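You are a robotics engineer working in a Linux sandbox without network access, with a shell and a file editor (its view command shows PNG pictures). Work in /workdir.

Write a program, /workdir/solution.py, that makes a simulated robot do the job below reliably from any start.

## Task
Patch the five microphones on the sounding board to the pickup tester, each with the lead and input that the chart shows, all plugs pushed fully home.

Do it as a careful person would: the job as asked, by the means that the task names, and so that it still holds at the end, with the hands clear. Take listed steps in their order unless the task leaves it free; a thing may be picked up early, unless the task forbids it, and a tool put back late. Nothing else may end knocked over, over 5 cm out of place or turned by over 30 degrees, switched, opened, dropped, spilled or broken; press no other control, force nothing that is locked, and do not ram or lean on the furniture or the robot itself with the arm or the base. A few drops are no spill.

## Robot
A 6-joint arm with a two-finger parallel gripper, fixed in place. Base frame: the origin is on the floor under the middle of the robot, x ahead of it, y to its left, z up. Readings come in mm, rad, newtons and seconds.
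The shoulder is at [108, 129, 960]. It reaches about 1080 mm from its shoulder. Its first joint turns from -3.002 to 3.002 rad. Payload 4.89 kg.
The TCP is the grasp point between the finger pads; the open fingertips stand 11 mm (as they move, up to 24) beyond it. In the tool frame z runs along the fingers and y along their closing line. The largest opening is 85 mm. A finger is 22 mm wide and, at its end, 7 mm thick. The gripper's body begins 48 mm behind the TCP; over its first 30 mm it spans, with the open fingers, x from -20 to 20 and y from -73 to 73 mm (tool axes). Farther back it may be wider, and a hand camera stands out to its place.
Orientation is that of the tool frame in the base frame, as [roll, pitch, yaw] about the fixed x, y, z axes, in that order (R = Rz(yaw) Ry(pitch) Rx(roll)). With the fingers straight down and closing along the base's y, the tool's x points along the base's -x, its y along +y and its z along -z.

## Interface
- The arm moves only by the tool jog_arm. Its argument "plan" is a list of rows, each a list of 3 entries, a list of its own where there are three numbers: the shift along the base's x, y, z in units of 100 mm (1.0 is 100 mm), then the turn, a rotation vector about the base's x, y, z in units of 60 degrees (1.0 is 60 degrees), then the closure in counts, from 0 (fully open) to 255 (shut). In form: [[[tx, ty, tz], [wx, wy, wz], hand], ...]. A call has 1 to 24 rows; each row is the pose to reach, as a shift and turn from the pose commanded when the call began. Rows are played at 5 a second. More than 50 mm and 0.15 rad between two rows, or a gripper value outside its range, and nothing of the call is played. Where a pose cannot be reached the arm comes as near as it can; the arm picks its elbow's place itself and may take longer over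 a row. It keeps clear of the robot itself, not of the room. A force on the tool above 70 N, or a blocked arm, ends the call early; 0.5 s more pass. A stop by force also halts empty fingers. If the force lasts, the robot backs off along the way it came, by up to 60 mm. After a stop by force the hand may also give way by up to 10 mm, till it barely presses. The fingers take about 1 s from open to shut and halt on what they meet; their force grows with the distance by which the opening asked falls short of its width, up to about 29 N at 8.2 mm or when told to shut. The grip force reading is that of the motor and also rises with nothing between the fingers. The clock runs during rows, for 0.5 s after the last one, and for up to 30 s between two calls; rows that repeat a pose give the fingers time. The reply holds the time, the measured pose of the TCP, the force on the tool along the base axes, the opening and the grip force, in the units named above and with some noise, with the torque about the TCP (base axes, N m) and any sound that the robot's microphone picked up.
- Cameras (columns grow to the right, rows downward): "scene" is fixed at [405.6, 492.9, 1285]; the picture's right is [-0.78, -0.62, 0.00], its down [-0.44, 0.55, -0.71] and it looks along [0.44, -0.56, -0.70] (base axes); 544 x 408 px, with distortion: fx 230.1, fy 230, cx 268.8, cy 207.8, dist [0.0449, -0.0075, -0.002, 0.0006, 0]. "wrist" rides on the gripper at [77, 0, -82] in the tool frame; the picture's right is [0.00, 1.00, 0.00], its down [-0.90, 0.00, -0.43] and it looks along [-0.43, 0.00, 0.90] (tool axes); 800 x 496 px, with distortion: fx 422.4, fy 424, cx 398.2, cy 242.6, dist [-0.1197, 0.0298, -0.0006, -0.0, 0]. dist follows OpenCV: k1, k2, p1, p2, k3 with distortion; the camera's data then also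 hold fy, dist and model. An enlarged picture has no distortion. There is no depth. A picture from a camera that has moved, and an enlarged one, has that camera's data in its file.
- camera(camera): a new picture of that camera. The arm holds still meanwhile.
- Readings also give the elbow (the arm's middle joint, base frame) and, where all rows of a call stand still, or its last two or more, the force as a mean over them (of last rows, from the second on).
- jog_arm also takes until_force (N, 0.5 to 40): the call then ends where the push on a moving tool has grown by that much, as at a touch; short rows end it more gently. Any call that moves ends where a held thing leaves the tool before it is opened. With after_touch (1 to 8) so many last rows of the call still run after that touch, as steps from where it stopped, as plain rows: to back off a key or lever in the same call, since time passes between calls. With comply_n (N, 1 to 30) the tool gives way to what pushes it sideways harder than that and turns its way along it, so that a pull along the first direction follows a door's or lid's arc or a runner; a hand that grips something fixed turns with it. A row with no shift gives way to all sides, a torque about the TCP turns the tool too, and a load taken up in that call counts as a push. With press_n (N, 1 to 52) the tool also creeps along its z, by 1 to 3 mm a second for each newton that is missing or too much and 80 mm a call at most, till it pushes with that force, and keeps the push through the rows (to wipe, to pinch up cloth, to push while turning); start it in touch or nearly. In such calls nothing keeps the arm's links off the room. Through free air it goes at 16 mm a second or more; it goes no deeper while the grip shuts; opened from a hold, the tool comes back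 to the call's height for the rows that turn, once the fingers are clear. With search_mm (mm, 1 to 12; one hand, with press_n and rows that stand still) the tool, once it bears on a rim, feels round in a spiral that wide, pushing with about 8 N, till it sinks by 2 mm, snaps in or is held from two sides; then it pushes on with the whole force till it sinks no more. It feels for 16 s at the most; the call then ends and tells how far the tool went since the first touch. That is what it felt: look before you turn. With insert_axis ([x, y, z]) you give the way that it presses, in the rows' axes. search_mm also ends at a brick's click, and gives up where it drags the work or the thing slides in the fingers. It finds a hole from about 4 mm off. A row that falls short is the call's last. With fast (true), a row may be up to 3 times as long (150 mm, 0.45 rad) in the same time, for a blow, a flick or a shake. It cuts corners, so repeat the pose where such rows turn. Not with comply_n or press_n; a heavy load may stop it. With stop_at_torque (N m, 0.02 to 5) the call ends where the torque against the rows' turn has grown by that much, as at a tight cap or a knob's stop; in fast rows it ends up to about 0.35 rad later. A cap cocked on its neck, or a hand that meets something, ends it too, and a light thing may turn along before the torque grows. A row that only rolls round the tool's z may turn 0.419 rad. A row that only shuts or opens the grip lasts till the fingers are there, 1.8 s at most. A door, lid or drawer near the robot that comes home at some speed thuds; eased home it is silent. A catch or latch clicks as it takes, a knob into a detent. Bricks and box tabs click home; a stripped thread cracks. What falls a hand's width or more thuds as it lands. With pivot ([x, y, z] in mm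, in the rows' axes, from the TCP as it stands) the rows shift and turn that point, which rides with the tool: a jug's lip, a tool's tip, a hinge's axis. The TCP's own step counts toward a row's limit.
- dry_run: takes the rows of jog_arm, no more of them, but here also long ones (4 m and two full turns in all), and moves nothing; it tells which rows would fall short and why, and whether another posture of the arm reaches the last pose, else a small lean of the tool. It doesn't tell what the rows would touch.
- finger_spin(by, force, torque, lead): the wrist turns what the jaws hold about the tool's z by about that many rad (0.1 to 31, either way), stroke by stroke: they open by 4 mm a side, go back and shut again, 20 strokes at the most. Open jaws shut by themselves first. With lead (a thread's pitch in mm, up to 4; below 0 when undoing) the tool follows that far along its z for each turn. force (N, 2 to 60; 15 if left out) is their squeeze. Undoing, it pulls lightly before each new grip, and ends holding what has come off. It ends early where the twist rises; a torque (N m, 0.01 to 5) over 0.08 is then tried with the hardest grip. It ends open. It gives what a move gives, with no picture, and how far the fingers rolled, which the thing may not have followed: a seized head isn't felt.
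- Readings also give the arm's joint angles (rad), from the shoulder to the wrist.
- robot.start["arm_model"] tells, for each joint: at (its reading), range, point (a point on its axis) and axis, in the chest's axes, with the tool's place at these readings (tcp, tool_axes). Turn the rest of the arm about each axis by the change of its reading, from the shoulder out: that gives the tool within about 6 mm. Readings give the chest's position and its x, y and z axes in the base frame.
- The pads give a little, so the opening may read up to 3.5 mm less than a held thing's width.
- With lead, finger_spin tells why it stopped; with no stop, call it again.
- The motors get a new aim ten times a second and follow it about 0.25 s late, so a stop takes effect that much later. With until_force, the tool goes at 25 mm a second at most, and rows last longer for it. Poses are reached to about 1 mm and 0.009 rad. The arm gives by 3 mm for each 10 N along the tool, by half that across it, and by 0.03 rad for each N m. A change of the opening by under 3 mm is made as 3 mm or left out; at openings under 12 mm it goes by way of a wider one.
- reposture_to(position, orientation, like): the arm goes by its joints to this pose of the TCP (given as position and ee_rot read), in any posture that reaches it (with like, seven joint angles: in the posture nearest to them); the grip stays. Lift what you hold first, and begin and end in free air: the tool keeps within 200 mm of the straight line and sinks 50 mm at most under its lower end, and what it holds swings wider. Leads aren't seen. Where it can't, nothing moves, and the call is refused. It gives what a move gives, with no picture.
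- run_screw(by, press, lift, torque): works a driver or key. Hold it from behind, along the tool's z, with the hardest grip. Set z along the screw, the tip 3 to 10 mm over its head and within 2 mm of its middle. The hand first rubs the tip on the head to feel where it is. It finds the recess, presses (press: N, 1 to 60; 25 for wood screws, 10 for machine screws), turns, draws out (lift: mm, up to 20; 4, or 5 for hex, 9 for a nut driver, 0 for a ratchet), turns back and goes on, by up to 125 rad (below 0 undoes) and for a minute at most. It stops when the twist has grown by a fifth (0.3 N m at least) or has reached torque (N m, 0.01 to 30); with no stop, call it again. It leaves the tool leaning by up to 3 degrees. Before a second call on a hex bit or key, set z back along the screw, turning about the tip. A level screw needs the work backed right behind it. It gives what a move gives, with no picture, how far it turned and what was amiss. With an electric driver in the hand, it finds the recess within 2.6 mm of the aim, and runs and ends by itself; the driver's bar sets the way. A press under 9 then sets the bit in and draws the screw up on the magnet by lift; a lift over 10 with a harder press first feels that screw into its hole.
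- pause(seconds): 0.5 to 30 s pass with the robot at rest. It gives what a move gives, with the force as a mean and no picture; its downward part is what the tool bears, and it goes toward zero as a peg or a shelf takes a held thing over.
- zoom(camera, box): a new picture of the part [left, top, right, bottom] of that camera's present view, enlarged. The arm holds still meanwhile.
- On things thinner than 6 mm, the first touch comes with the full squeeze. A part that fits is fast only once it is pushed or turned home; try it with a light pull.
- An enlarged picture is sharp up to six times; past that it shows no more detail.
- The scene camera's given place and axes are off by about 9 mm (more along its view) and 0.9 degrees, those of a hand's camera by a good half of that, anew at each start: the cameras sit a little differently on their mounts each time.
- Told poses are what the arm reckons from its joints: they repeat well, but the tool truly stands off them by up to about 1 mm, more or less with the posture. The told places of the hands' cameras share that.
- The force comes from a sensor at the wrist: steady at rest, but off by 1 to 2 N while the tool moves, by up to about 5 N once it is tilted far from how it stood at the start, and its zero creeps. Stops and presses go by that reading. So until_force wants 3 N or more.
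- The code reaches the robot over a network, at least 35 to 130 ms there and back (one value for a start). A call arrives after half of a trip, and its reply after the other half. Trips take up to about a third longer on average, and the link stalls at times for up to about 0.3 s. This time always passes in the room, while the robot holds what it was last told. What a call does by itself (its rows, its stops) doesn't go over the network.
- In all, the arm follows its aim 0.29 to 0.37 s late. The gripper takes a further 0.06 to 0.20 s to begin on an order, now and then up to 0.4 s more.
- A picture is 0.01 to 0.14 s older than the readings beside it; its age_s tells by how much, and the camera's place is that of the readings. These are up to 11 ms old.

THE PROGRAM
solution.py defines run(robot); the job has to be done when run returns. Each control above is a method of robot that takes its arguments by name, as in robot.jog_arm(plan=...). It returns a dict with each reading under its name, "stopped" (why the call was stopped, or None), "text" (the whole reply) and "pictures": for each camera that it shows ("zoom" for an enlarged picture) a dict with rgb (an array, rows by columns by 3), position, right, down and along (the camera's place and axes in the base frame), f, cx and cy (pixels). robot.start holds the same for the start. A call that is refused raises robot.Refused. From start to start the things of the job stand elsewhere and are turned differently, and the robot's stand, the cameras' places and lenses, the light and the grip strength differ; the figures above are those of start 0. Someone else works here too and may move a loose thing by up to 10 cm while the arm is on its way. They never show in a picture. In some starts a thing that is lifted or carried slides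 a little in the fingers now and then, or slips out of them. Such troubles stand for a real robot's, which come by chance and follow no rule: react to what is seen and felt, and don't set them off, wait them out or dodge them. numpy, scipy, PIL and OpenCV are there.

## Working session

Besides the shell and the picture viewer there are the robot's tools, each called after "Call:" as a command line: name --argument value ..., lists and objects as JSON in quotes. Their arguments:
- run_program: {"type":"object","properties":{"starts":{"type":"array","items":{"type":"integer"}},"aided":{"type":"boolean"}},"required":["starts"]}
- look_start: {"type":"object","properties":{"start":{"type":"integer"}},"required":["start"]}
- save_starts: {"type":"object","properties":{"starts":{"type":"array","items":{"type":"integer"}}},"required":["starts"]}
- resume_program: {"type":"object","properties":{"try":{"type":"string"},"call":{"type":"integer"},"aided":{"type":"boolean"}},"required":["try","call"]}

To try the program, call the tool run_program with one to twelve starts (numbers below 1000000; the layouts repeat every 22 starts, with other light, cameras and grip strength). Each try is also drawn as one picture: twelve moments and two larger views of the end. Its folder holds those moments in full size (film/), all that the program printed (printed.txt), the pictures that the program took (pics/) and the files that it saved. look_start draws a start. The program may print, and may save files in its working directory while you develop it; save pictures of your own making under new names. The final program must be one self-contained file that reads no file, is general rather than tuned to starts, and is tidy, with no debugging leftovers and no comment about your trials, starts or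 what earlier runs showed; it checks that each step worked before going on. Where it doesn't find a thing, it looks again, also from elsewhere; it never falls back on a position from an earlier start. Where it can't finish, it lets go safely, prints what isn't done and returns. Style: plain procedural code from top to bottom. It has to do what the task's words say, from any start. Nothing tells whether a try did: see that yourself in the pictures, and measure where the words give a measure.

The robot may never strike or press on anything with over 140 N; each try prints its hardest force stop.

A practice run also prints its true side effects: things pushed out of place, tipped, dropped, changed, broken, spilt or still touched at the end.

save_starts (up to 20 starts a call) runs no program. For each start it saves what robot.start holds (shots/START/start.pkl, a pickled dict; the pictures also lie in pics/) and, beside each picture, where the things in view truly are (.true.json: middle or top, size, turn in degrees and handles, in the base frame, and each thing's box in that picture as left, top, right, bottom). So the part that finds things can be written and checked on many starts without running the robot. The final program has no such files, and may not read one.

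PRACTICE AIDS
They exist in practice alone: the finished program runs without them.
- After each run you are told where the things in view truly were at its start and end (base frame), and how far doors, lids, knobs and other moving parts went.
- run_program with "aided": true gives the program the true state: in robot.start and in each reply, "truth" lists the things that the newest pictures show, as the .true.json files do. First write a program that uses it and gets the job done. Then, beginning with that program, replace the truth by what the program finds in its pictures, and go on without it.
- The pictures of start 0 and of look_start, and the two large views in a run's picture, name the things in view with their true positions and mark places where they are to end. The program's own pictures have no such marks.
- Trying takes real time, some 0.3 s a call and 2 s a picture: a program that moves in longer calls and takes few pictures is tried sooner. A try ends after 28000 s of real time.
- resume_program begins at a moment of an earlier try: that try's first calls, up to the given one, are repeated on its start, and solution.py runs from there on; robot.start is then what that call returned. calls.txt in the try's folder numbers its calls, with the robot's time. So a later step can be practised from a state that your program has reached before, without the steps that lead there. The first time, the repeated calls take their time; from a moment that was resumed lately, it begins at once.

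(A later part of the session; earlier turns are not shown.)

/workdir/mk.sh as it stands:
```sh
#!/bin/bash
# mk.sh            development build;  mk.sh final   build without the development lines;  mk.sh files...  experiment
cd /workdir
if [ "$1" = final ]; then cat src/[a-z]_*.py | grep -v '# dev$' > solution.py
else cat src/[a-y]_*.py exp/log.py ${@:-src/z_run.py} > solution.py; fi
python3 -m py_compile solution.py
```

```bash
cd /workdir && sed -n 420,860p solution.py
```

```text
def set_opening(rig, opening):
    rig["closure"] = round(255 * (1 - opening / FULL_OPENING))
    return stand(rig)["width"]


def rise_to(rig, height):
    place, _ = pose_of(rig["now"])
    if place[2] < height - 1:
        move(rig, np.append(place[:2], height), rest=0)


def snap(rig):
    return make_view(rig["robot"].camera(camera="wrist")["pictures"]["wrist"], rig["correction"], rig["gains"])


def zoom_on(rig, points, lowest=FINGER_ROW):
    """An enlarged picture of these points, as far as they are in view above that row."""
    place, axes = pose_of(rig["now"])
    told = (place + axes @ rig["mount"][0], axes @ rig["mount"][1])
    lens = corrected(dict(rig["lens"], told=told), rig["correction"])
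    pixels = project(lens, points).reshape(-1, 2)
    limit = np.array([lens["rgb"].shape[1], lowest])
    corner = np.clip(pixels.min(axis=0), 0, limit - 40)
    box = np.append(corner, np.clip(pixels.max(axis=0), corner + 40, limit)).round().astype(int)
    picture = rig["robot"].zoom(camera="wrist", box=box.tolist())["pictures"]["zoom"]
    return make_view(picture, rig["correction"], rig["gains"])


def viewpoint(rig, target, axes, distance, dip=0.0):
    """Where the TCP has to be for the camera to see the target that far above the picture's middle."""
    place, camera = rig["mount"]
    return target - axes @ (place + distance * (np.cos(dip) * camera[:, 2] - np.sin(dip) * camera[:, 1]))


def aim_at(rig, target, axes, distance, dip=0.0):
    """Bring the camera to rest before the target; False if the arm does not reach that far."""
    place = viewpoint(rig, target, axes, distance, dip)
    if joints_for(rig, place, axes) is None:
        return False
    move(rig, place, axes, rest=3)
    return True


# ------------------------------------------------------------------ the survey

def bench_point(rig, right, inward, height=0.0):
    """A point by its offsets from the bench midway between the fronts of the two devices."""
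    middle = (rig["poses"]["board"] + rig["poses"]["tester"]) / 2
    way = level(middle[3])
    return middle[:3] + right * np.cross(way, UP) + inward * way + (height - SOCKET_HEIGHT) * UP


def facing(rig):
    return (rig["poses"]["board"][3] + rig["poses"]["tester"][3]) / 2


def search_devices(rig):
    """Look over the reach of the arm from high up until both devices are found."""
    rise_to(rig, 1130)
    found = {}
    for bearing, distance, azimuth in LOOKOUTS:
        target, axes = distance * level(bearing * DEG) + BENCH_HEIGHT * UP, tool_axes(azimuth * DEG, 45 * DEG)
        place = viewpoint(rig, target, axes, 500, 5 * DEG)
        if joints_for(rig, place, axes) is None:
            continue
        move(rig, np.append(place[:2], 1130), tool_axes(azimuth * DEG, 15 * DEG), rest=0)
        aim_at(rig, target, axes, 500, 5 * DEG)
        view = snap(rig)
        for name in DEVICES:
            found[name] = found.get(name) or find_device(view, name, target)
        if all(found.values()):
            rig["poses"] = {name: pose for name, (pose, _) in found.items()}
            rig["correction"] = np.mean([correction for _, correction in found.values()], axis=0)
            return
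        rise_to(rig, 1130)
    raise Trouble("the sounding board and the tester were not both found")


def swing_round(rig, axes):
    """If the hand has far to turn to these axes, turn it high over the free part of the bench."""
    if axes[:, 1] @ pose_of(rig["now"])[1][:, 1] < 0.3:
        rise_to(rig, bench_point(rig, 0, 0, 150)[2])
        move(rig, bench_point(rig, -40, -110, 220), tool_axes(azimuth_of(np.cross(UP, axes[:, 1]))), rest=0)


def survey_sockets(rig):
    """See the sockets with the hand in very different attitudes, and fit camera and devices; True if they fit."""
    sightings = []
    for name, azimuth, lean, roll in SURVEY:
        pose = rig["poses"][name]
        axes = tool_axes(pose[3] + azimuth * DEG, lean * DEG, roll * DEG)
        swing_round(rig, axes)
        if aim_at(rig, pose[:3], axes, 210, 5 * DEG):
            view = snap(rig)
            found = spot_sockets(view, name, pose, 28)
            if len(found) >= 4:
                sightings.append((view, name, found))
                rig["poses"], rig["correction"], _ = calibrate(sightings, rig["poses"], rig["correction"])
    sightings = [(view, name, spot_sockets(corrected(view, rig["correction"]), name, rig["poses"][name], 3))
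                 for view, name, _ in sightings]
    sightings = [entry for entry in sightings if len(entry[2]) >= 3]
    if len(sightings) < 5 or len({name for _, name, _ in sightings}) < 2:
        return False
    rig["poses"], rig["correction"], misfit = calibrate(sightings, rig["poses"], rig["correction"])
    print("sockets seen in %d pictures, misfit %.2f mm" % (len(sightings), misfit))
    if misfit > 0.4:
        return False
    views = [corrected(view, rig["correction"]) for view, name, _ in sightings if name == "board"]
    rig["gains"] = white_balance(views, rig["poses"]["board"])
    return True


# ------------------------------------------------------------------- the chart

def hue_fit(rgb):
    """For each lead colour, how nearly (0 to 1) the pixels have it. A burnt-out yellow looks paler than it is."""
    hsv = cv2.cvtColor(np.float32(rgb).reshape(1, -1, 3) / 255, cv2.COLOR_RGB2HSV)[0]
    burnt_out = np.reshape(rgb, (-1, 3))[:, :2].min(axis=1) > 235
    hue, saturation = hsv[:, 0], hsv[:, 1] + np.where(burnt_out, np.clip(4 * (hsv[:, 1] - 0.17), 0, 0.3), 0)
    fits = [np.clip(1.6 - abs((hue - middle + 180) % 360 - 180) / spread, 0, 1)
            * np.clip((saturation - least) / 0.12, 0, 1) for middle, spread, least in HUES.values()]
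    fits.append(np.clip((0.30 - saturation) / 0.12, 0, 1))
    return np.stack(fits, -1).reshape(*np.shape(rgb)[:-1], len(COLOURS))


def find_column(image, characters):
    """The characters of an evenly spaced column, top first, with their pixels; None if there is none."""
    scores = np.array([np.max([match(image, ndimage.gaussian_filter(glyph(character, height, height + 7 | 1), 1))
                               for height in (16, 18, 20, 23, 26, 30)], axis=0) for character in characters])
    best = scores.max(axis=0)
    spots = np.argwhere((best == ndimage.maximum_filter(best, 15)) & (best > 0.6))
    scores = ndimage.maximum_filter(scores, (1, 11, 5))
    found = []
    for top, bottom in itertools.combinations(spots, 2):
        drop, drift = bottom - top
        if 90 < drop < 260 and abs(drift) < 0.5 * drop:
            places = np.linspace(top, bottom, len(characters)).round().astype(int)
            table = scores[:, places[:, 0], places[:, 1]].T
            rows, order = linear_sum_assignment(table, maximize=True)
            if table[rows, order].min() > 0.6 and np.array_equal(order, table.argmax(axis=1)):
                found.append((table[rows, order].sum(), [characters[i] for i in order], places))
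    return max(found, key=lambda entry: entry[0])[1:] if found else None


def parse_chart(view, middle, azimuth):
    """For each lead colour the index of its socket on each device, or None. The chart stands near the middle."""
    back = level(azimuth)
    down = -np.cos(CHART_LEAN) * UP - np.sin(CHART_LEAN) * back
    image = sample(view, grid(middle, np.cross(back, UP), down, 400, 220, 1.2))
    columns = [find_column(device["ink"] * image.min(axis=2), device["labels"]) for device in DEVICES.values()]
    if any(column is None for column in columns):
        return None
    (letters, starts), (digits, ends) = columns
    bars = np.linspace(starts, ends, 40)[10:30].round().astype(int)
    colours = np.median(image[bars[..., 0], bars[..., 1]], axis=0)
    paper = colours[colours.min(axis=1).argmax()]
    fits = hue_fit(colours / paper * 200)
    rows, order = linear_sum_assignment(fits, maximize=True)
    if fits[rows, order].min() < 0.5:
        return None
    return {COLOURS[order[row]]: dict(board=DEVICES["board"]["labels"].index(letters[row]),
                                      tester=DEVICES["tester"]["labels"].index(digits[row])) for row in rows}


def read_chart(rig):
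    for right, inward in CHART_SPOTS:
        middle = bench_point(rig, right, inward, 130)
        swing_round(rig, tool_axes(facing(rig) + np.pi))
        rise_to(rig, bench_point(rig, 0, 0, 200)[2])
        if any(aim_at(rig, middle, tool_axes(facing(rig) + (180 + swing) * DEG, -40 * DEG), distance, 9 * DEG)
               for swing, distance in itertools.product((0, -10, -20, -30), (560, 510, 460))):
            view = snap(rig)
            for azimuth in facing(rig) + CHART_TURNS:
                chart = parse_chart(view, middle, azimuth)
                if chart:
                    return chart
    raise Trouble("the chart could not be read")


# ------------------------------------------------------------------- the plugs

def plug_surface(view, middle, along, lengths, offsets):
    """Points on the side of plugs that faces the camera, by distance from the tip and offset from the axis."""
    side = unit(np.cross(along, view["place"] - middle))
    lengths, offsets = (v[..., None] for v in np.meshgrid(lengths, offsets, indexing="ij"))
    lift = np.sqrt(np.maximum(np.interp(lengths, *PLUG_SHAPE.T) ** 2 - offsets ** 2, 0))
    middle, along, side, top = (v[..., None, None, :] for v in (middle, along, side, np.cross(side, along)))
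    return middle + (BARREL - lengths) * along + offsets * side + lift * top


def plug_likeness(view, middles, alongs):
    """How much each pose looks like a plug of each colour: shaft, even barrel, black sleeve and cord."""
    def patch(lengths, offsets):
        points = plug_surface(view, middles, alongs, lengths, offsets)
        return sample(view, points.reshape(len(middles), -1, 3)).reshape(points.shape)

    def shade(colours):
        return np.log(colours + 15)

    def unlike(a, b):
        return np.linalg.norm(shade(a) - shade(b), axis=-1)

    def evidence(value, enough):
        return np.maximum(value, 0) / (np.maximum(value, 0) + enough)

    band = patch([37, 42, 47, 52, 58], [-10, -8, -6, -4, 0, 4, 6, 8, 10])
    barrel = np.median(band[:, :, 3:6], axis=(1, 2))
    sleeve = patch([65, 68, 71], [-7, -1.5, 1.5, 7]).mean(axis=1).max(axis=2)
    shaft = patch([10, 15, 20, 25], [-6, -2, 0, 2, 6]).mean(axis=1)
    cord = patch([76, 78, 80], [-1.5, 0, 1.5]).mean(axis=1)
    collar = patch([31.5, 32.5], [-4, 0, 4]).mean(axis=(1, 2))

    rims = [np.median(unlike(band[:, :, a], band[:, :, b]) + 0.5 * unlike(band[:, :, a], band[:, :, c]), axis=1)
            for a, b, c in ((2, 1, 0), (6, 7, 8))]
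    black = shade(sleeve[:, 1:3].mean(axis=1))
    dark = np.minimum(shade(barrel.max(axis=1)), shade(sleeve[:, [0, 3]].mean(axis=1))) - black
    uneven = unlike(band[:, :, 3:6], np.median(band[:, :, 3:6], axis=1, keepdims=True)).mean(axis=(1, 2))
    metal = np.minimum(*(unlike(shaft[:, 1:4], beside).mean(axis=1) for beside in (shaft[:, :1], shaft[:, 4:])))
    shape = (evidence(np.minimum(*rims) - 0.05, 0.25) * evidence(dark, 0.4) * np.exp(-2.5 * uneven)
             * evidence(shade(cord.max(axis=(1, 2))) - black, 0.3) * np.sqrt(evidence(unlike(collar, barrel), 0.15)))

    stripes = hue_fit(band[:, :, 3:6]).mean(axis=1)
    fit = np.column_stack([np.sort(stripes[..., :-1], axis=1)[:, 1:].mean(axis=1), stripes[..., -1].mean(axis=1)])
    fit *= 0.7 + 0.3 * hue_fit(cord).max(axis=1)
    fit[:, :-1] *= (1 - 0.6 * hue_fit(shaft[:, 1:4]).min(axis=1)[:, :-1]) * (0.8 + 0.2 * evidence(metal, 0.15))[:, None]
    around = np.maximum(np.median(band[:, :, [0, 8]], axis=1).max(axis=1), shaft[:, 1:4].mean(axis=1)).min(axis=1)
    fit[:, -1] *= np.clip(4 * barrel.min(axis=1) / (around + 1) - 2.4, 0, 1) * np.sqrt(evidence(metal - 0.04, 0.1))
    return np.sqrt(shape)[:, None] * fit


def lying_likeness(view, poses, height):
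    """The same for level plugs at that height, given as rows of x, y and azimuth."""
    alongs = np.column_stack([np.cos(poses[:, 2]), np.sin(poses[:, 2]), np.zeros(len(poses))])
    return plug_likeness(view, np.column_stack([poses[:, :2], np.full(len(poses), height)]), alongs)


def find_plugs(view, points, wanted):
    """The plugs that lie within the wanted part of a level 1 mm grid."""
    height = points[0, 0, 2]
    value = ndimage.gaussian_filter(sample(view, points).max(axis=2), 1.5) + 15
    dark = np.log(ndimage.grey_closing(value, 13) / value)
    sleeves = points[(dark == ndimage.maximum_filter(dark, 5)) & (dark > 0.25) & wanted & in_picture(view, points, 3)]
    azimuths, reach = np.array(list(itertools.product(np.arange(0, 360, 7.5) * DEG, (18.5, 22)))).T
    found = []
    for sleeve in sleeves:
        poses = np.column_stack([sleeve[0] + reach * np.cos(azimuths), sleeve[1] + reach * np.sin(azimuths), azimuths])
        scores = lying_likeness(view, poses, height)
        best, colour = np.unravel_index(scores.argmax(), scores.shape)
        if scores.max() > 0.15:
            pose, score = polish(lambda x: lying_likeness(view, x, height)[:, colour], poses[best], [1.5, 1.5, 0.06], 3)
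            middle = np.append(pose[:2], height)
            found.append(dict(colour=COLOURS[colour], middle=middle, along=level(pose[2]), score=score))
    return found


def spine(plug):
    """Points along a plug from its tip to its sleeve."""
    return plug["middle"] + np.outer(BARREL - np.arange(3, 73, 4), plug["along"])


def distinct(plugs):
    """The plugs that do not overlap a more convincing one, best first. A clear one may touch it with an end."""
    kept = []
    for plug in sorted(plugs, key=lambda plug: -plug["score"]):
        overlaps = [np.sum(cdist(spine(plug), spine(other)).min(axis=1) < 6) for other in kept]
        if max(overlaps, default=0) <= (6 if plug["score"] > 0.45 else 0):
            kept.append(plug)
    return kept


def find_marks(view, middle, along, reach):
    """How far each mark of a plug lies behind its expected place, and how strongly it shows."""
    shifts = np.arange(-reach - 2, reach + 2, 0.04)
    side = unit(np.cross(along, view["place"] - middle))
    responses = []
    for length, radius, kind, _ in PLUG_MARKS:
        across = np.linspace(-0.55, 0.55, 11)[:, None] * min(radius, 4)
        arc = across * side + np.sqrt(radius ** 2 - across ** 2) * np.cross(side, along)
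        points = middle + (BARREL - length - shifts)[:, None, None] * along + arc
        shades = np.log(sample(view, points) + 15).mean(axis=1)
        slope = ndimage.gaussian_filter1d(shades, 10, axis=0, order=1) * 25
        bend = ndimage.gaussian_filter1d(shades.max(axis=1), 15, order=2, truncate=6) * 375
        responses.append(dict(line=bend, step=np.linalg.norm(slope, axis=1), darker=-slope.min(axis=1),
                              brighter=slope.max(axis=1))[kind])
    responses, marks = np.array(responses), np.arange(len(PLUG_MARKS))
    wide = np.sqrt(np.maximum(ndimage.maximum_filter1d(responses, 35), 0))
    lengths, trust = np.array([(mark[0], mark[3]) for mark in PLUG_MARKS]).T
    first, last = (v.reshape(-1, 1) for v in np.meshgrid(*[np.arange(50, len(shifts) - 50, 6)] * 2))
    places = (first + (last - first) * (lengths - lengths[0]) / np.ptp(lengths)).astype(int)
    likeliest = places[np.argmax(wide[marks, places] @ trust - 0.003 * abs(first - last)[:, 0])]
    best = [at - 22 + row[at - 22:at + 23].argmax() for row, at in zip(responses, likeliest)]
    return shifts[best], responses[marks, best]


def fit_marks(view, middle, along, shifts, strengths):
    """The pose, slid, raised and tilted, that explains the shifts of the marks, and its misfit."""
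    lengths, radii, trust = np.array([(mark[0], mark[1], mark[3]) for mark in PLUG_MARKS]).T
    trust = trust * np.clip(strengths / 0.2, 0, 1)
    side = unit(np.cross(along, view["place"] - middle))
    top = np.cross(side, along)
    sights = unit(middle + np.outer(BARREL - lengths - shifts, along) + np.outer(radii, top) - view["place"])

    def moved(x):
        return middle + x[0] * along + x[1] * top, unit(along + x[2] * top)

    def errors(x):
        centre, axis = moved(x)
        marks = centre + np.outer(BARREL - lengths, axis) + np.outer(radii, np.cross(side, axis)) - view["place"]
        return np.append(np.cross(marks, sights) @ side * trust / 0.1, x / [10, 1.5, 0.04])

    fit = least_squares(errors, np.zeros(3))
    return *moved(fit.x), 0.1 * abs(fit.fun[:-3]).max()


def outline(plug):
    """Points on the upper side of a lying plug."""
    lengths, angles = np.arange(1, PLUG_LENGTH, 2.0), np.linspace(0, np.pi, 7)
    around = np.outer(np.cos(angles), np.cross(plug["along"], UP)) + np.outer(np.sin(angles), UP)
    centres = plug["middle"] + np.outer(BARREL - lengths, plug["along"])
    return (centres + np.interp(lengths, *PLUG_SHAPE.T)[:, None] * around[:, None]).reshape(-1, 3)


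def find_cords(view, points, wanted, plugs):
    """For each colour, the wanted points of a level 1 mm grid on which a cord of it lies, apart from the plugs."""
    colours = cv2.GaussianBlur(sample(view, points), (0, 0), 0.7)
    shades = np.log(colours + 15)
    change = shades - np.log(cv2.medianBlur(colours.clip(0, 255).astype(np.uint8), 35) + 15.0)
    maps = (hue_fit(colours) > 0.5) & (wanted & in_picture(view, points))[..., None]
    maps[..., :-1] &= np.linalg.norm(change, axis=2, keepdims=True) > 0.25
    maps[..., -1] &= (change[..., 2] > 0.05) & (shades[..., 2] - ndimage.grey_opening(shades[..., 2], 8) > 0.06)
    cords = {}
    for colour, found in zip(COLOURS, np.moveaxis(maps, -1, 0)):
        labels, _ = ndimage.label(ndimage.binary_opening(found, np.ones((2, 2))))
        cord = points[(labels > 0) & (np.bincount(labels.ravel())[labels] > 25)]
        for plug in plugs:
            if colour in (plug["colour"], "white"):
                seen = on_plane(view, project(view, spine(plug)), points[0, 0], UP)
                cord = cord[cdist(cord, seen).min(axis=1) > PLUG_RADIUS + 3]
        cords[colour] = cord
    return cords


def clutter_around(plug, plugs, cords):
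    """Points on top of all that lies about, except this plug."""
    clutter = np.vstack(list(cords.values())) + CORD_RADIUS * UP
    clutter[cdist(clutter, spine(plug)[7:15]).min(axis=1) < 5] += 2 * PLUG_RADIUS * UP
    return np.vstack([clutter, *(outline(other) for other in plugs if other is not plug)])


# ------------------------------------------------------------ planning a grasp

def hand_outline(rig, opening):
    """Points on the outside of the gripper and its camera, in the tool frame."""
    rise = np.arange(0, 111, 3.0)
    wide, share, deep = (np.interp(rise, GRIPPER[:, 0], GRIPPER[:, i]) for i in (1, 2, 3))
    ring = [(x, y) for x in (-1, 0, 1) for y in (-1, -0.5, 0, 0.5, 1) if 1 in (abs(x), abs(y))]
    gripper = [np.column_stack([x * deep, y * (wide + share * opening / 2), FINGERTIP - rise]) for x, y in ring]
    camera = rig["mount"][0] + np.array(list(itertools.product((-25, 0, 25), (-25, 0, 25), (-25, 8))))
    return np.vstack([*gripper, camera])


def clearance(rig, points):
    """The least distance of the points from the devices and from the plugs that stick in them."""
    distances = []
    for name, pose in rig["poses"].items():
        inward = level(pose[3])
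        local = ((points - pose[:3]) @ np.column_stack([np.cross(inward, UP), inward, UP]))[:, None]
        boxes = [[(-half, front, -100), (half, 75, top)] for half, front, top in DEVICES[name]["blocks"]]
        for colour in rig["plugged"][name]:
            offset = (rig["chart"][colour][name] - 2) * DEVICES[name]["pitch"]
            boxes += [[(offset - r, -length, -100), (offset + r, 0, r)] for r, length in ((7, 32), (3, 50))]
        low, high = np.array(boxes).transpose(1, 0, 2)
        distances.append(np.linalg.norm(np.maximum(np.maximum(low - local, local - high), 0), axis=-1).min())
    return min(distances)


def hand_fits(rig, place, axes, opening, margin=2.0):
    return (clearance(rig, place + hand_outline(rig, opening) @ axes.T) >= margin
            and joints_for(rig, place, axes) is not None)


def socket_of(rig, colour, name):
    """The socket that the chart gives to that lead on that device, and the way in."""
    pose = rig["poses"][name]
    return sockets(name, pose)[rig["chart"][colour][name]], level(pose[3])


def holding_pose(hold, tip, azimuth, roll):
    """The tool's pose that lays the held plug level along the azimuth, with its tip there."""
    middle, along = hold
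    axes = tool_axes(azimuth + np.arcsin(along[1]), np.arctan2(along[2], along[0]), roll)
    return tip - axes @ (middle + BARREL * along), axes


def insertion_roll(rig, hold, colour, name, depth):
    """The least roll about the held plug with which the hand can push it in that far, or None."""
    socket, inward = socket_of(rig, colour, name)
    rig = dict(rig, plugged={**rig["plugged"], name: set(rig["plugged"][name]) - {colour}})
    for roll in np.array([0, 6, -6, 12, -12, 18, -18, 24, -24]) * DEG:
        place, axes = holding_pose(hold, socket + PLUG_DEPTH * inward, azimuth_of(inward), roll)
        if all(joints_for(rig, place + shift, axes) is not None for shift in (10 * inward, 50 * (UP - inward))):
            return roll if hand_fits(rig, place + (depth - PLUG_DEPTH) * inward, axes, 20, 1.0) else None
    return None


def grasp_options(plug, clutter):
    """Ways to take a lying plug with the camera over its tip, best first. The fingertips stay above the clutter."""
    options = []
    clutter = clutter[np.linalg.norm(clutter - plug["middle"], axis=1) < 40]
    for twist, lean, roll in itertools.product((0, -8, 8, -16, 16), range(0, 41, 5), range(-20, 21, 5)):
        if twist and lean > 20:
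            continue
        opening = 20 + 0.45 * abs(twist)
        axes = tool_axes(azimuth_of(plug["along"]) + twist * DEG, lean * DEG, roll * DEG)
        along = np.array([np.cos(lean * DEG), 0, np.sin(lean * DEG)])
        sole = 11 * abs(axes[2, 0]) + (opening / 2 + 7) * abs(axes[2, 1])
        for spot in (43, 46, 49, 52):
            point = plug["middle"] + (BARREL - spot) * plug["along"]
            x, y, z = ((clutter - point) @ axes).T
            under = np.sort(z[(abs(x) < 12.5) & (abs(y) < opening / 2 + 8)])
            depth = min([(PLUG_RADIUS - sole) / -axes[2, 2], *under[2:3]]) - SOLE_GAP
            bite = np.minimum(depth + np.linspace(-11, 11, 12) * np.tan(lean * DEG), 4).clip(-2).mean()
            cost = (1.5 * max(3.5 - bite, 0) + abs(twist) / 12 + abs(lean - 10) / 25 + abs(roll) / 20
                    + abs(spot - 49 + lean / 10) / 10 + 0.5 * (spot + lean / 3 < 50))
            options.append(dict(place=point - (FINGERTIP - depth) * axes[:, 2], axes=axes, opening=opening,
                                hold=((FINGERTIP - depth) * UP + (spot - BARREL) * along, along), bite=bite, cost=cost))
    return sorted((option for option in options if option["bite"] > LEAST_BITE), key=lambda option: option["cost"])


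def approach_of(axes):
    """The way up from a grasp: square to the plug, midway between the fingers."""
    across = unit(np.cross(UP, axes[:, 1]))
    return unit(np.cross(axes[:, 1], across))


def widened(rig, grasp, clutter):
    """The same grasp with the fingers as far apart as there is room for."""
    place, axes = grasp["place"], grasp["axes"]
    x, y, _ = ((clutter - place - FINGERTIP * axes[:, 2]) @ axes).T
    for opening in WIDE_OPENINGS:
```

```bash
cd /workdir && sed -n 860,1260p solution.py
```

```text
    for opening in WIDE_OPENINGS:
        if (abs(axes[2, 1]) < 0.01 and np.sum((abs(x) < 14) & (abs(y) < opening / 2 + 9)) < 3
                and all(hand_fits(rig, place + rise * approach_of(axes), axes, opening) for rise in (0, 30, 60))):
            return dict(grasp, opening=opening)
    return grasp


def plan_grasp(rig, plug, clutter, name):
    """The best grasp of the plug that the arm reaches and from which it can be put into that device, or None."""
    for option in grasp_options(plug, clutter):
        place, axes = option["place"], option["axes"]
        if (all(hand_fits(rig, place + rise * approach_of(axes), axes, option["opening"]) for rise in (0, 60))
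                and insertion_roll(rig, option["hold"], plug["colour"], name, PART_DEPTH + 5) is not None):
            return widened(rig, option, clutter)
    return None


# ----------------------------------------------------------- finding the leads

def bench_offsets(rig, points):
    """How far points lie to the right of and behind the middle of the devices' fronts."""
    inward = level(facing(rig))
    return np.moveaxis((points - bench_point(rig, 0, 0)) @ np.column_stack([np.cross(inward, UP), inward]), -1, 0)


def seated_plug(rig, colour, name):
    socket, inward = socket_of(rig, colour, name)
    return dict(colour=colour, middle=socket + (PLUG_DEPTH - BARREL) * inward, along=inward)


def fixed_ends(rig, colour):
    """Where the cord of a lead leaves those of its plugs that are in their sockets."""
    return [spine(seated_plug(rig, colour, name))[-1] for name in DEVICES if colour in rig["plugged"][name]]


def room_for(rig, plug, clutter):
    """How much room a lying plug has, up to what is plenty: for the fingers, and from the cords that hang."""
    top = spine(plug)[7:15] + PLUG_RADIUS * UP
    right, inward = bench_offsets(rig, top)
    hanging = clutter[bench_offsets(rig, clutter)[1] > -SHADOW]
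    return min(-inward.max() - 35, inward.min() + WORK_DEPTH - 45, WORK_WIDTH - 25 - abs(right).max(),
               cdist(top, clutter).min(initial=20) - 5, cdist(spine(plug)[:, :2], hanging[:, :2]).min(initial=20) - 5)


def beside_devices(rig, points, margin):
    """Which points on the bench lie before or just beside the devices, at least the margin from both."""
    free = bench_offsets(rig, points)[1] < 20
    for name, pose in rig["poses"].items():
        half, front, _ = DEVICES[name]["blocks"][0]
        offsets, inward = points - pose[:3], level(pose[3])
        free &= (abs(offsets @ np.cross(inward, UP)) > half + margin) | (offsets @ inward < front - margin)
    return free


def look_at_patch(rig, middle, along, half_length, half_width):
    """A picture of a patch of the bench, with the loose plugs and the cords that lie there."""
    points = grid(middle, along, np.cross(along, UP), half_length, half_width, 1.0)
    view = zoom_on(rig, points[::10, ::10])
    plugs = [plug for plug in find_plugs(view, points, beside_devices(rig, points, 0)) if plug["score"] > 0.3]
    seated = [seated_plug(rig, colour, name) for name, colours in rig["plugged"].items() for colour in colours]
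    for other in seated + [seated_plug(rig, plug["colour"], name) for plug in plugs for name in DEVICES]:
        seen = on_plane(view, project(view, spine(other)[7:]), middle, UP)
        plugs = [plug for plug in plugs
                 if cdist([plug["middle"]], seen).min() > 8 or plug["along"] @ other["along"] < 0.8]
    plugs = distinct(plugs)
    points = points - (PLUG_RADIUS - CORD_RADIUS) * UP
    return view, plugs, find_cords(view, points, beside_devices(rig, points, 4), plugs + seated)


def look_over_bench(rig, swing):
    """All loose plugs and cords, seen from high over the bench."""
    rise_to(rig, bench_point(rig, 0, 0, 150)[2])
    swing_round(rig, tool_axes(facing(rig) + swing))
    middle = bench_point(rig, 0, -125)
    if not any(aim_at(rig, middle, tool_axes(facing(rig) + swing, 33 * DEG, roll * DEG), 470, 12 * DEG)
               for roll in (0, 6, 12, 18, 24)):
        raise Trouble("no view of the bench is in reach")
    halves = [look_at_patch(rig, bench_point(rig, right, -125, PLUG_RADIUS), level(facing(rig) - 90 * DEG), 230, 165)
              for right in (-200, 200)]
    return (distinct([plug for _, plugs, _ in halves for plug in plugs]),
            {colour: np.vstack([cords[colour] for _, _, cords in halves]) for colour in COLOURS})


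def look_closely(rig, plug, others):
    """The plug as it lies now, seen from straight above, and the clutter around it, including the other plugs."""
    for _ in range(3):
        azimuth = azimuth_of(plug["along"])
        if not any(aim_at(rig, plug["middle"], tool_axes(azimuth + twist * DEG, lean * DEG), 250, 9 * DEG)
                   for lean, twist in itertools.product((17, 27, 37, 47), (0, 15, -15, 30, -30, 60, -60))):
            raise Trouble("the plug is out of reach")
        view, plugs, cords = look_at_patch(rig, plug["middle"], plug["along"], 75, 65)
        own = [found for found in plugs if found["colour"] == plug["colour"]]
        if not own:
            break
        moved = cdist([found["middle"] for found in own], [plug["middle"]])
        plug = own[moved.argmin()]
        if moved.min() < 25:
            plug["middle"] -= np.median(find_marks(view, plug["middle"], plug["along"], 4)[0]) * plug["along"]
            shown = [found["middle"] for found in plugs]
            plugs += [other for other in others if other["score"] > 0.4 and cdist([other["middle"]], shown).min() > 12]
            return plug, clutter_around(plug, plugs, cords)
    raise Trouble("the plug does not show where it was")


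def look_at_sockets(rig, name):
    """For each lead whose plug sticks in its socket of this device, how far it is from home."""
    pose = rig["poses"][name]
    inward, middle = level(pose[3]), pose[:3] - 30 * level(pose[3])
    rise_to(rig, bench_point(rig, 0, 0, 150)[2])
    if not any(aim_at(rig, middle, tool_axes(pose[3] + twist * DEG, 17 * DEG, roll * DEG), 240, 9 * DEG)
               for twist, roll in itertools.product((0, -20), (0, 8, 16))):
        raise Trouble("no view of the sockets is in reach")
    view = zoom_on(rig, grid(middle, np.cross(inward, UP), inward, 110, 50, 10))
    gaps = {}
    for index, colour in enumerate(COLOURS):
        middle = seated_plug(rig, colour, name)["middle"]
        shifts, strengths = find_marks(view, middle - 10 * inward, inward, 14)
        gap = 10 + np.median(shifts[1:])
        agreeing = np.sum((abs(10 + shifts - gap) < 0.7)[1:] & (strengths[1:] > 0.2))
        barrel = sample(view, plug_surface(view, middle - gap * inward, inward, np.arange(38, 59, 2), [-4, -2, 2, 4]))
        if agreeing >= 2 and np.median(hue_fit(barrel)[..., index]) > 0.4:
            gaps[colour] = gap
    return gaps


# ------------------------------------------------------------- handling a plug

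def in_hand(rig, hold):
    """The held plug's pose in the base frame, from its pose in the tool frame."""
    place, axes = pose_of(rig["now"])
    return dict(middle=place + axes @ hold[0], along=axes @ hold[1])


def holds_plug(rig):
    return rig["closure"] == 255 and 11 < rig["now"]["width"] < 15.5


def grip_plug(rig):
    set_opening(rig, 0)
    if not holds_plug(rig) or rig["now"]["width"] < 12.4:
        raise Trouble("the fingers did not get the plug")


def measure_hold(rig, hold):
    """The plug's pose in the tool frame as the hand camera shows it, starting from the expected pose."""
    plug = in_hand(rig, hold)
    across = pose_of(rig["now"])[1][:, 1]
    view = zoom_on(rig, grid(plug["middle"] + 8 * plug["along"], plug["along"], across, 56, 28, 28), lowest=495)
    view = corrected(dict(view, told=rig["mount"]), rig["correction"])
    shifts, strengths = find_marks(view, *hold, 12)
    middle, along, misfit = fit_marks(view, *hold, shifts, strengths)
    if misfit > (0.4 if abs(shifts).max() < 6 else 0.15) or strengths[0] < 0.07 or strengths[2:].min() < 0.15:
        raise Trouble("the plug does not lie straight in the fingers")
    return middle, along


def lower_to(rig, place, axes):
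    """Come down on a pose by the bench, slowly at the end; gives how far above it the fingers were held up."""
    up = approach_of(axes)
    move(rig, place + 50 * up, axes, rest=0)
    move(rig, place + 16 * up, axes, rest=2, until_force=8)
    for force in (4, 6):
        feel(rig, place - pose_of(rig["now"])[0], force, 1.0)
        short = (pose_of(rig["now"])[0] - place) @ up
        if short < 1.5:
            break
    return short


def take(rig, plug, grasp):
    """Close the fingers on a lying plug; gives its pose in the tool frame."""
    set_opening(rig, grasp["opening"])
    move(rig, grasp["place"] + 110 * approach_of(grasp["axes"]), grasp["axes"], rest=0)
    if lower_to(rig, grasp["place"], grasp["axes"]) > 6:
        raise Trouble("something lies in the way of the fingers")
    grip_plug(rig)
    place, axes = pose_of(rig["now"])
    return ((plug["middle"] - place) @ axes) * [1, 0, 1], grasp["hold"][1]


def aim_plug(rig, hold, colour, name, before, right=0.0, above=0.0, rest=0):
    """Bring the held plug in line with its socket, the tip that far before, right of and above it."""
    socket, inward = socket_of(rig, colour, name)
    roll = insertion_roll(rig, hold, colour, name, PART_DEPTH)
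    if roll is None:
        raise Trouble("the plug cannot be put in as it lies in the fingers")
    tip = socket - before * inward + right * np.cross(inward, UP) + above * UP
    move(rig, *holding_pose(hold, tip, azimuth_of(inward), roll), rest=rest, until_force=15)


def back_off(rig, point, distance, rise=0):
    """Move away from the devices until a point that rides with the hand is that far before them."""
    too_near = bench_offsets(rig, point)[1] + distance
    if too_near > 0:
        move(rig, pose_of(rig["now"])[0] - too_near * level(facing(rig)) + rise * UP, rest=0, until_force=25)


def lift_plug(rig, hold):
    """Lift the held plug, keeping it clear of the devices."""
    back_off(rig, spine(in_hand(rig, hold))[0], 12, 3)
    place, axes = pose_of(rig["now"])
    move(rig, place + 55 * approach_of(axes), rest=0, until_force=15)
    back_off(rig, pose_of(rig["now"])[0], 80)


def depth_in(rig, hold, colour, name):
    socket, inward = socket_of(rig, colour, name)
    plug = in_hand(rig, hold)
    return (plug["middle"] + BARREL * plug["along"] - socket) @ inward


def advance(rig, way, distance):
    """Go on that far from the commanded pose, whatever is met; gives the force that then pushes back."""
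    count = int(abs(distance) / 1.5) + 1
    shares = np.append(np.arange(1, count + 1) / count, np.ones(3))
    return -way @ jog(rig, [(way * distance * share, np.zeros(3)) for share in shares])["ft_force"]


def enter(rig, hold, colour, name):
    """Put the tip of the held plug into its socket; gives its pose in the tool frame."""
    inward = socket_of(rig, colour, name)[1]
    for right, above in AIMS:
        if not holds_plug(rig):
            raise Trouble("the plug has slipped out of the fingers")
        hold = measure_hold(rig, hold)
        aim_plug(rig, hold, colour, name, 4, right, above, rest=2)
        force = advance(rig, inward, 10)
        if depth_in(rig, hold, colour, name) > 2 and force < 12:
            return hold
        advance(rig, inward, -18)
    raise Trouble("the plug does not go into its socket")


def press_home(rig, hold, colour, name):
    """Push the entered plug on until it bears firmly on its stop, then ease off; True if it was heard to snap in."""
    inward = socket_of(rig, colour, name)[1]
    depth, force, snapped = depth_in(rig, hold, colour, name), 0, False
    for _ in range(10):
        force = advance(rig, inward, np.clip(PLUG_DEPTH - depth, 3, 12 if force < 20 else 4))
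        depth = depth_in(rig, hold, colour, name)
        snapped |= "snap" in rig["now"]["text"]
        firm = 38 if depth < PLUG_DEPTH - 1.5 else 16 if snapped else 24
        if force > firm or depth > PLUG_DEPTH + 2.5:
            break
    if force < 7 and not snapped:
        raise Trouble("the plug has missed its socket")
    advance(rig, inward, -max(force, 0) / 2.6)
    return snapped


def seat(rig, hold, colour, name):
    """Put the held plug into its socket, as far as there is room for the hand; True if it went home."""
    aim_plug(rig, hold, colour, name, 30, above=20)
    aim_plug(rig, hold, colour, name, 12, rest=3)
    hold = enter(rig, hold, colour, name)
    if insertion_roll(rig, hold, colour, name, PLUG_DEPTH) is None:
        advance(rig, socket_of(rig, colour, name)[1], PART_DEPTH - depth_in(rig, hold, colour, name))
        home = False
    else:
        home = press_home(rig, hold, colour, name)
    rig["plugged"][name].append(colour)
    return home


def shed_cord(rig, colour, name):
    """Draw the held plug out of its socket and point it down, so that a cord that hangs on its shaft slides off."""
    inward = socket_of(rig, colour, name)[1]
    place, axes = pose_of(rig["now"])
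    move(rig, place - 50 * inward, rest=0, until_force=35)
    rig["plugged"][name].remove(colour)
    place = place - 80 * inward + 55 * UP
    move(rig, place, rest=0, until_force=15)
    for angle in (65, 55, 45, 35):
        tipped = turn(angle * DEG * np.cross(UP, inward)) @ axes
        if hand_fits(rig, place, tipped, 14, 8):
            move(rig, place, tipped, rest=5, until_force=15)
            move(rig, place, axes, rest=0, until_force=15)
            return


def let_go(rig):
    """Open the fingers a little and draw them off upwards."""
    set_opening(rig, max(23, rig["now"]["width"] + 4))
    place, axes = pose_of(rig["now"])
    move(rig, place + 50 * approach_of(axes), rest=0)


def resting_pose(rig, plug, grasp, clutter):
    """The tool's pose for laying a plug down again: near where it was taken, and free of the other leads."""
    poses = []
    for x, y, angle in itertools.product(range(-80, 81, 16), range(-80, 81, 16), np.arange(-60, 61, 30) * DEG):
        spin = turn(angle * UP)
        laid = dict(middle=plug["middle"] + [x, y, 0], along=spin @ plug["along"])
        if all(np.linalg.norm(spine(laid)[-1] - end) < CORD_LENGTH - 20 for end in fixed_ends(rig, plug["colour"])):
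            worth = room_for(rig, laid, clutter[::5]) - np.hypot(x, y) / 12 - 6 * abs(angle)
            poses.append((worth, laid["middle"] + spin @ (grasp["place"] - plug["middle"]), spin @ grasp["axes"]))
    for _, place, axes in sorted(poses, key=lambda entry: -entry[0])[:40]:
        if all(hand_fits(rig, place + rise * approach_of(axes), axes, 23) for rise in (0, 55)):
            return place, axes
    return grasp["place"], grasp["axes"]


def put_down(rig, plug, grasp, clutter):
    """Lay the plug, if it is still held, down on the bench, and let go."""
    try:
        if holds_plug(rig) and pose_of(rig["now"])[0][2] > grasp["place"][2] + 15:
            place, axes = resting_pose(rig, plug, grasp, clutter)
            back_off(rig, pose_of(rig["now"])[0], 85)
            rise_to(rig, place[2] + 55)
            move(rig, place + 55 * approach_of(axes), axes, rest=0, until_force=15)
            lower_to(rig, place, axes)
    finally:
        let_go(rig)


def start_over(rig, hold, colour, name):
    """Take a plug that will not go home out again, free its shaft and put it in anew; failing that, lay it down."""
    socket, inward = socket_of(rig, colour, name)
    try:
        shed_cord(rig, colour, name)
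        seat(rig, hold, colour, name)
    except Trouble:
        plug = dict(colour=colour, along=inward, middle=socket - 160 * inward + (PLUG_RADIUS - SOCKET_HEIGHT) * UP)
        place, axes = holding_pose(hold, plug["middle"] + BARREL * inward, azimuth_of(inward), 0)
        put_down(rig, plug, dict(place=place, axes=axes), np.zeros((0, 3)))
        raise


def hold_cord_down(rig, hold, colour, name):
    """Draw a jammed plug half out and push it home anew, with the fingertips low enough to keep a cord under it."""
    inward = socket_of(rig, colour, name)[1]
    advance(rig, inward, 15 - depth_in(rig, hold, colour, name))
    set_opening(rig, 23)
    place, _ = pose_of(rig["now"])
    for ahead, above in ((0, 20), (16, 20), (16, -12), (-3, -12)):
        move(rig, place + ahead * inward + above * UP, until_force=8)
    grip_plug(rig)
    press_home(rig, hold, colour, name)


def press_again(rig, colour, name, gap):
    """Take hold of a plug that stands out of its socket by the gap, and push it home.

    If it jams, a cord is caught before its collar: the cures for one under and one over the shaft take turns.
    """
    socket, inward = socket_of(rig, colour, name)
    hold = (np.array([3, 0, FINGERTIP - 4]), np.array([np.cos(10 * DEG), 0, np.sin(10 * DEG)]))
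    roll = insertion_roll(rig, hold, colour, name, PLUG_DEPTH) or 0.0
    place, axes = holding_pose(hold, socket + (PLUG_DEPTH - gap) * inward, azimuth_of(inward), roll)
    set_opening(rig, 23)
    move(rig, place + 100 * approach_of(axes), axes, rest=0)
    try:
        lower_to(rig, place, axes)
        grip_plug(rig)
        if not press_home(rig, hold, colour, name) and gap > 2:
            rig["jams"] += 1
            cure = hold_cord_down if rig["jams"] % 2 else start_over
            cure(rig, hold, colour, name)
    finally:
        let_go(rig)


def check_device(rig, name):
    """See which plugs stick in this device, and push again those that stand out; True if none did."""
    gaps = look_at_sockets(rig, name)
    rig["plugged"][name] = list(gaps)
    proud = {colour: gap for colour, gap in gaps.items() if gap > 1.2}
    for colour, gap in proud.items():
        print("the %s plug stands %.1f mm out of the %s" % (colour, gap, name))
        press_again(rig, colour, name, gap)
    return not proud


def plug_in(rig, plug, name, plugs, cords):
    """Take a loose plug and push it home in its socket of that device; False if it cannot be taken where it lies."""
    colour = plug["colour"]
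    other_leads = leads_beside(plug, colour, plugs, cords)
    plug, clutter = look_closely(rig, plug, [other for other in plugs if other is not plug])
    grasp = plan_grasp(rig, plug, clutter, name)
    if grasp is None:
        return False
    try:
        hold = take(rig, plug, grasp)
        lift_plug(rig, hold)
        home = seat(rig, hold, colour, name)
    except Trouble:
        put_down(rig, plug, grasp, other_leads)
        raise
    let_go(rig)
    for _ in range(PLUG_TRIES):
        home = home or check_device(rig, name)
    if colour not in rig["plugged"][name]:
        raise Trouble("the plug has not stayed in its socket")
    return True


# ------------------------------------------------ drawing a plug into the open

def trace_cord(points):
    """The centre line of the longest run through the points of a cord, in steps of 1 mm."""
    if len(points) < 100:
```

```bash
cd /workdir && sed -n 1260,1521p solution.py; python3 res.py 027_start119 504 8
```

```text
    if len(points) < 100:
        return np.zeros((0, 3))
    knots = points[np.unique(points[:, :2] // 3, axis=0, return_index=True)[1]]
    near = cdist(knots, points) < 4.5
    knots = near @ points / near.sum(axis=1, keepdims=True)
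    steps = cdist(knots, knots)
    lengths, before = dijkstra(np.where(steps < 50, steps + 0.02 * steps ** 2, 0), return_predecessors=True)
    first, last = np.unravel_index(np.argmax(np.nan_to_num(lengths, posinf=0)), lengths.shape)
    path = [last]
    while path[-1] != first:
        path.append(before[first, path[-1]])
    travel = np.append(0, np.cumsum(steps[path[:-1], path[1:]]))
    path = np.column_stack([np.interp(np.arange(travel[-1] + 1), travel, values) for values in knots[path].T])
    return ndimage.uniform_filter1d(path, 9, axis=0, mode="nearest")


def covered_leads(colours, plugs, cords):
    """Those of these leads across which another of them lies: the upper one shows on the lower one's centre line."""
    lines, shown = {}, {}
    for colour in colours:
        spines = [np.linspace(*spine(plug)[[0, -1]], 70) for plug in plugs if plug["colour"] == colour]
        lines[colour] = np.vstack([trace_cord(cords[colour]), *spines])[:, :2]
        shown[colour] = np.vstack([cords[colour], *spines])[:, :2]
    hides = {(upper, lower): np.sum(cdist(shown[upper], lines[lower]).min(axis=1, initial=9) < 1.5)
             for upper, lower in itertools.permutations(colours, 2)}
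    return {lower for upper, lower in hides if hides[upper, lower] > hides[lower, upper] + 1}


def dragged(plug, pinch, goal):
    """Where a plug comes to lie when its cord is lifted at the pinch and then drawn to the goal."""
    tail, along = plug["middle"] + (BARREL - PLUG_LENGTH) * plug["along"], plug["along"]
    slack = np.linalg.norm(tail - pinch)
    for point in np.linspace(np.append(pinch[:2], goal[2]), goal, 12):
        way = (point - tail) * [1, 1, 0]
        excess = np.linalg.norm(way) - np.sqrt(max(slack ** 2 - (point[2] - tail[2]) ** 2, 1))
        if excess > 0:
            tail, along = tail + excess * unit(way), unit(40 * along - excess * unit(way))
    return dict(middle=tail + (PLUG_LENGTH - BARREL) * along, along=along)


def in_work_area(rig, point):
    right, inward = bench_offsets(rig, point)
    return abs(right) < WORK_WIDTH and inward > -WORK_DEPTH


def pinch_options(rig, path, cord, clutter):
    """Poses for pinching a cord, with their drawback: the freest spots near the path's start come first."""
    spots = []
    for index in range(8, min(len(path) - 8, 270), 4):
        point, along = path[index], unit(path[index + 8] - path[index - 8])
        if in_work_area(rig, point) and np.sum(np.linalg.norm(cord - point, axis=1) < 10) >= 25:
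            offsets = (np.vstack([clutter, cord]) - point) @ np.column_stack([along, np.cross(along, UP)])
            offsets[len(clutter):][abs(offsets[len(clutter):, 1]) < 5] = 99
            crowd = np.sum(np.all(abs(offsets) < [13, CORD_OPENING / 2 + 9], axis=1))
            spots.append((10 * (crowd > 2) + crowd / 8 + index / 35, index, along))
    taken = list(rig["pinched"])
    for drawback, index, along in sorted(spots, key=lambda spot: spot[0]):
        if any(np.linalg.norm(path[index] - point) < 11 for point in taken):
            continue
        for lean, twist, way in itertools.product((0, 15, 30), (0, 12, -12, 24, -24), (along, -along)):
            axes = tool_axes(azimuth_of(way) + twist * DEG, lean * DEG)
            place = path[index] + (SOLE_GAP - CORD_RADIUS) * UP - axes @ [-11 * bool(lean), 0, FINGERTIP]
            if all(hand_fits(rig, place + rise * UP, axes, CORD_OPENING) for rise in (0, 30, 60)):
                taken.append(path[index])
                yield index, place, axes, drawback
                break


def loose_run(rig, plug, name, path, fixed):
    """The cord's path from the end that is to go to the device, the cord not seen there, and the plug, seen or not."""
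    ends = path[[0, -1]]
    if plug:
        nearness = -cdist(ends, [plug["middle"]])
    else:
        nearness = cdist(ends, fixed) if fixed else -cdist(ends, [rig["poses"][name][:3]])
    path = path[::-1] if nearness.argmax() else path
    if plug:
        return path, np.linalg.norm(spine(plug)[-1] - path[0]), plug
    along, unseen = unit(path[0] - path[20]), np.clip(CORD_LENGTH - len(path) + 20, 0, 220)
    return path, unseen, dict(middle=path[0] + (unseen + PLUG_LENGTH - BARREL) * along, along=along)


def leads_beside(plug, colour, plugs, cords):
    """Points on top of all that lies about, except this plug and the cord of that colour."""
    return clutter_around(plug, plugs, {other: cords[other] for other in COLOURS if other != colour})


def plan_tug(rig, plug, colour, name, plugs, cords):
    """Where to pinch a lead and how far to draw it so that its plug for that device comes to lie free."""
    path = trace_cord(cords[colour])
    if len(path) < 40:
        raise Trouble("the %s lead is not in view" % colour)
    fixed = fixed_ends(rig, colour)
    path, unseen, plug = loose_run(rig, plug, name, path, fixed)
    clutter = leads_beside(plug, colour, plugs, cords)
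    hanging = clutter[bench_offsets(rig, clutter)[1] > -SHADOW, :2]
    others_loose = any(other["colour"] != colour for other in plugs)
    tugs = []
    for index, place, axes, drawback in itertools.islice(pinch_options(rig, path, cords[colour], clutter), 7):
        point = path[index]
        tether = max([CORD_LENGTH - unseen - index, *(np.linalg.norm(point - end) for end in fixed)])
        outermost = min(bench_offsets(rig, point)[1], -170 if others_loose else -215)
        for azimuth, length, lift in itertools.product(range(0, 360, 15), (40, 65, 90, 120, 160, 200), (20, 70, 130)):
            goal = point + length * level(azimuth * DEG) + lift * UP
            spare = min((tether - np.linalg.norm(goal - end) for end in fixed), default=0)
            least_lift = 70 if cdist(np.linspace(point, goal, 12)[1:, :2], hanging).min(initial=99) < 15 else 20
            if (spare >= 0 and least_lift <= lift <= max(least_lift, 0.75 * (unseen + index))
                    and in_work_area(rig, goal) and outermost < bench_offsets(rig, goal)[1] < -60):
                worth = room_for(rig, dragged(plug, point, goal), clutter) - (length + lift + spare / 2) / 35 - drawback
                tugs.append((worth, point, place, axes, goal - point))
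    for worth, point, place, axes, shift in sorted(tugs, key=lambda entry: -entry[0]):
        if all(hand_fits(rig, place + shift * [share, share, 1], axes, 23) for share in (0, 0.3, 0.6, 1)):
            rig["pinched"].append(point)
            return place, axes, shift
    raise Trouble("the %s lead cannot be taken anywhere" % colour)


def come_clear(rig):
    """Rise well above the cords. If one has caught on the hand, work the fingers until it drops off."""
    for opening in (60, CORD_OPENING, FULL_OPENING, CORD_OPENING):
        rise = bench_point(rig, 0, 0, 280)[2] - pose_of(rig["now"])[0][2]
        if not feel(rig, rise * UP, 12, 20):
            return
        feel(rig, -40 * UP, 12, 20)
        set_opening(rig, opening)


def tug(rig, place, axes, shift):
    """Pinch a cord, lift it, draw it along as far as it comes easily, and lay it down."""
    set_opening(rig, CORD_OPENING)
    move(rig, place + 110 * UP, axes, rest=0)
    try:
        if lower_to(rig, place, axes) > 6 or set_opening(rig, 0) < 1:
            raise Trouble("the fingers did not get the cord")
        for leg in (shift[2] * UP, shift - shift[2] * UP):
            if feel(rig, leg, 6, 10):
                feel(rig, -15 * unit(leg), 15, 5)
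        feel(rig, min(place[2] + 8 - pose_of(rig["now"])[0][2], -1) * UP, 4, 2.0)
    finally:
        set_opening(rig, 23)
        come_clear(rig)


# --------------------------------------------------------------------- the job

def open_ends(rig):
    """The leads and devices that are not yet joined."""
    return [(colour, name) for colour in COLOURS for name in DEVICES if colour not in rig["plugged"][name]]


def depth_on_bench(rig, plug):
    return -bench_offsets(rig, plug["middle"])[1]


def next_lead(rig, plugs, cords, tries):
    """A lead that is begun; else an uncovered one, from the devices outwards, but one at the bench's edge early.

    A lead that gives much trouble waits.
    """
    ends = collections.Counter(colour for colour, _ in open_ends(rig))
    covered = covered_leads(ends, plugs, cords)

    def rank(colour):
        depths = [depth_on_bench(rig, plug) for plug in plugs if plug["colour"] == colour]
        depth = np.mean(depths or [np.inf])
        urgent = depth < SHADOW or max(depths, default=0) > BRINK
        return tries[colour] // LEAD_TRIES, ends[colour], colour in covered, not urgent, depth

    return min(ends, key=rank)


def share_out(rig, colour, plugs, cord):
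    """Each open device of a lead with the plug that is to go there, if it is seen.

    An end at the bench's edge is first, else the one that draws the lead out.
    """
    names = [name for other, name in open_ends(rig) if other == colour]
    own = [plug for plug in plugs if plug["colour"] == colour][:len(names)]
    if len(names) == 1 or not own:
        return [(name, own[0] if own else None) for name in names]
    places = [plug["middle"] for plug in own]
    if len(own) == 1:
        own.append(None)
        places.append(cord.mean(axis=0) if len(cord) else bench_point(rig, 0, 0))
    distances = cdist([socket_of(rig, colour, name)[0] for name in names], places)
    order = linear_sum_assignment(distances ** 2)[1]
    ends = [(names[i], own[order[i]]) for i in np.argsort(-distances[[0, 1], order[::-1]])]
    return sorted(ends, key=lambda end: -max(depth_on_bench(rig, end[1]) if end[1] else 0, BRINK))


def check_sockets(rig):
    """True if all ten plugs are seen to be home."""
    return all([check_device(rig, name) for name in DEVICES]) and not open_ends(rig)


def patch_next(rig, tries):
    """Look over the bench, then put in the next plug, or draw it into the open if it cannot be taken."""
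    plugs, cords = look_over_bench(rig, 0)
    colour = next_lead(rig, plugs, cords, tries)
    tries[colour] += 1
    for swing in SWINGS:
        if not any(plug["colour"] == colour for plug in plugs):
            plugs = distinct(plugs + look_over_bench(rig, swing * DEG)[0])
    name, plug = min(share_out(rig, colour, plugs, cords[colour]),
                     key=lambda end: (end[1] is None, tries[colour, end[0]] >= PLUG_TRIES))
    tries[colour, name] += 1
    if tries[colour, name] > PLUG_TRIES:
        tries[colour, name] = 0
        tug(rig, *plan_tug(rig, plug, colour, name, plugs, cords))
        tries[colour] -= 1
        for device in DEVICES:
            tries[colour, device] = 0
    elif plug is None:
        check_sockets(rig)
        tries[colour, name] = PLUG_TRIES
    elif plug_in(rig, plug, name, plugs, cords):
        print("%s lead is in the %s" % (colour, name))
        tries.clear()
    else:
        tries[colour, name] = PLUG_TRIES


def patch_all(rig):
    """True once all ten plugs are seen to be home."""
    tries = collections.Counter()
    for _ in range(ALL_TRIES):
        try:
            if any(tries[colour] < 2 * LEAD_TRIES for colour, _ in open_ends(rig)):
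                patch_next(rig, tries)
            elif open_ends(rig) or tries["last check"] == LAST_CHECKS:
                break
            else:
                tries["last check"] += 1
                if check_sockets(rig):
                    return True
        except Trouble as trouble:
            print("trying again:", trouble)
    return False


def run(robot):
    rig = start_rig(robot)
    done = False
    try:
        for _ in range(2):
            search_devices(rig)
            if survey_sockets(rig):
                break
        else:
            raise Trouble("the sockets could not be measured")
        rig["chart"] = read_chart(rig)
        done = patch_all(rig)
        rise_to(rig, bench_point(rig, 0, 0, 250)[2])
    except (Trouble, robot.Refused) as trouble:
        print("cannot go on:", trouble)
        set_opening(rig, 30)
        jog(rig, [(40 * step * UP, np.zeros(3)) for step in (1, 2, 3)])
    if done:
        print("all five microphones are patched")
    else:
        missing = ", ".join("%s lead to the %s" % end for end in open_ends(rig))
        print("not done:", missing or "not all plugs were seen to be home")
['228', '504.0', 's', 'jog_arm']
```

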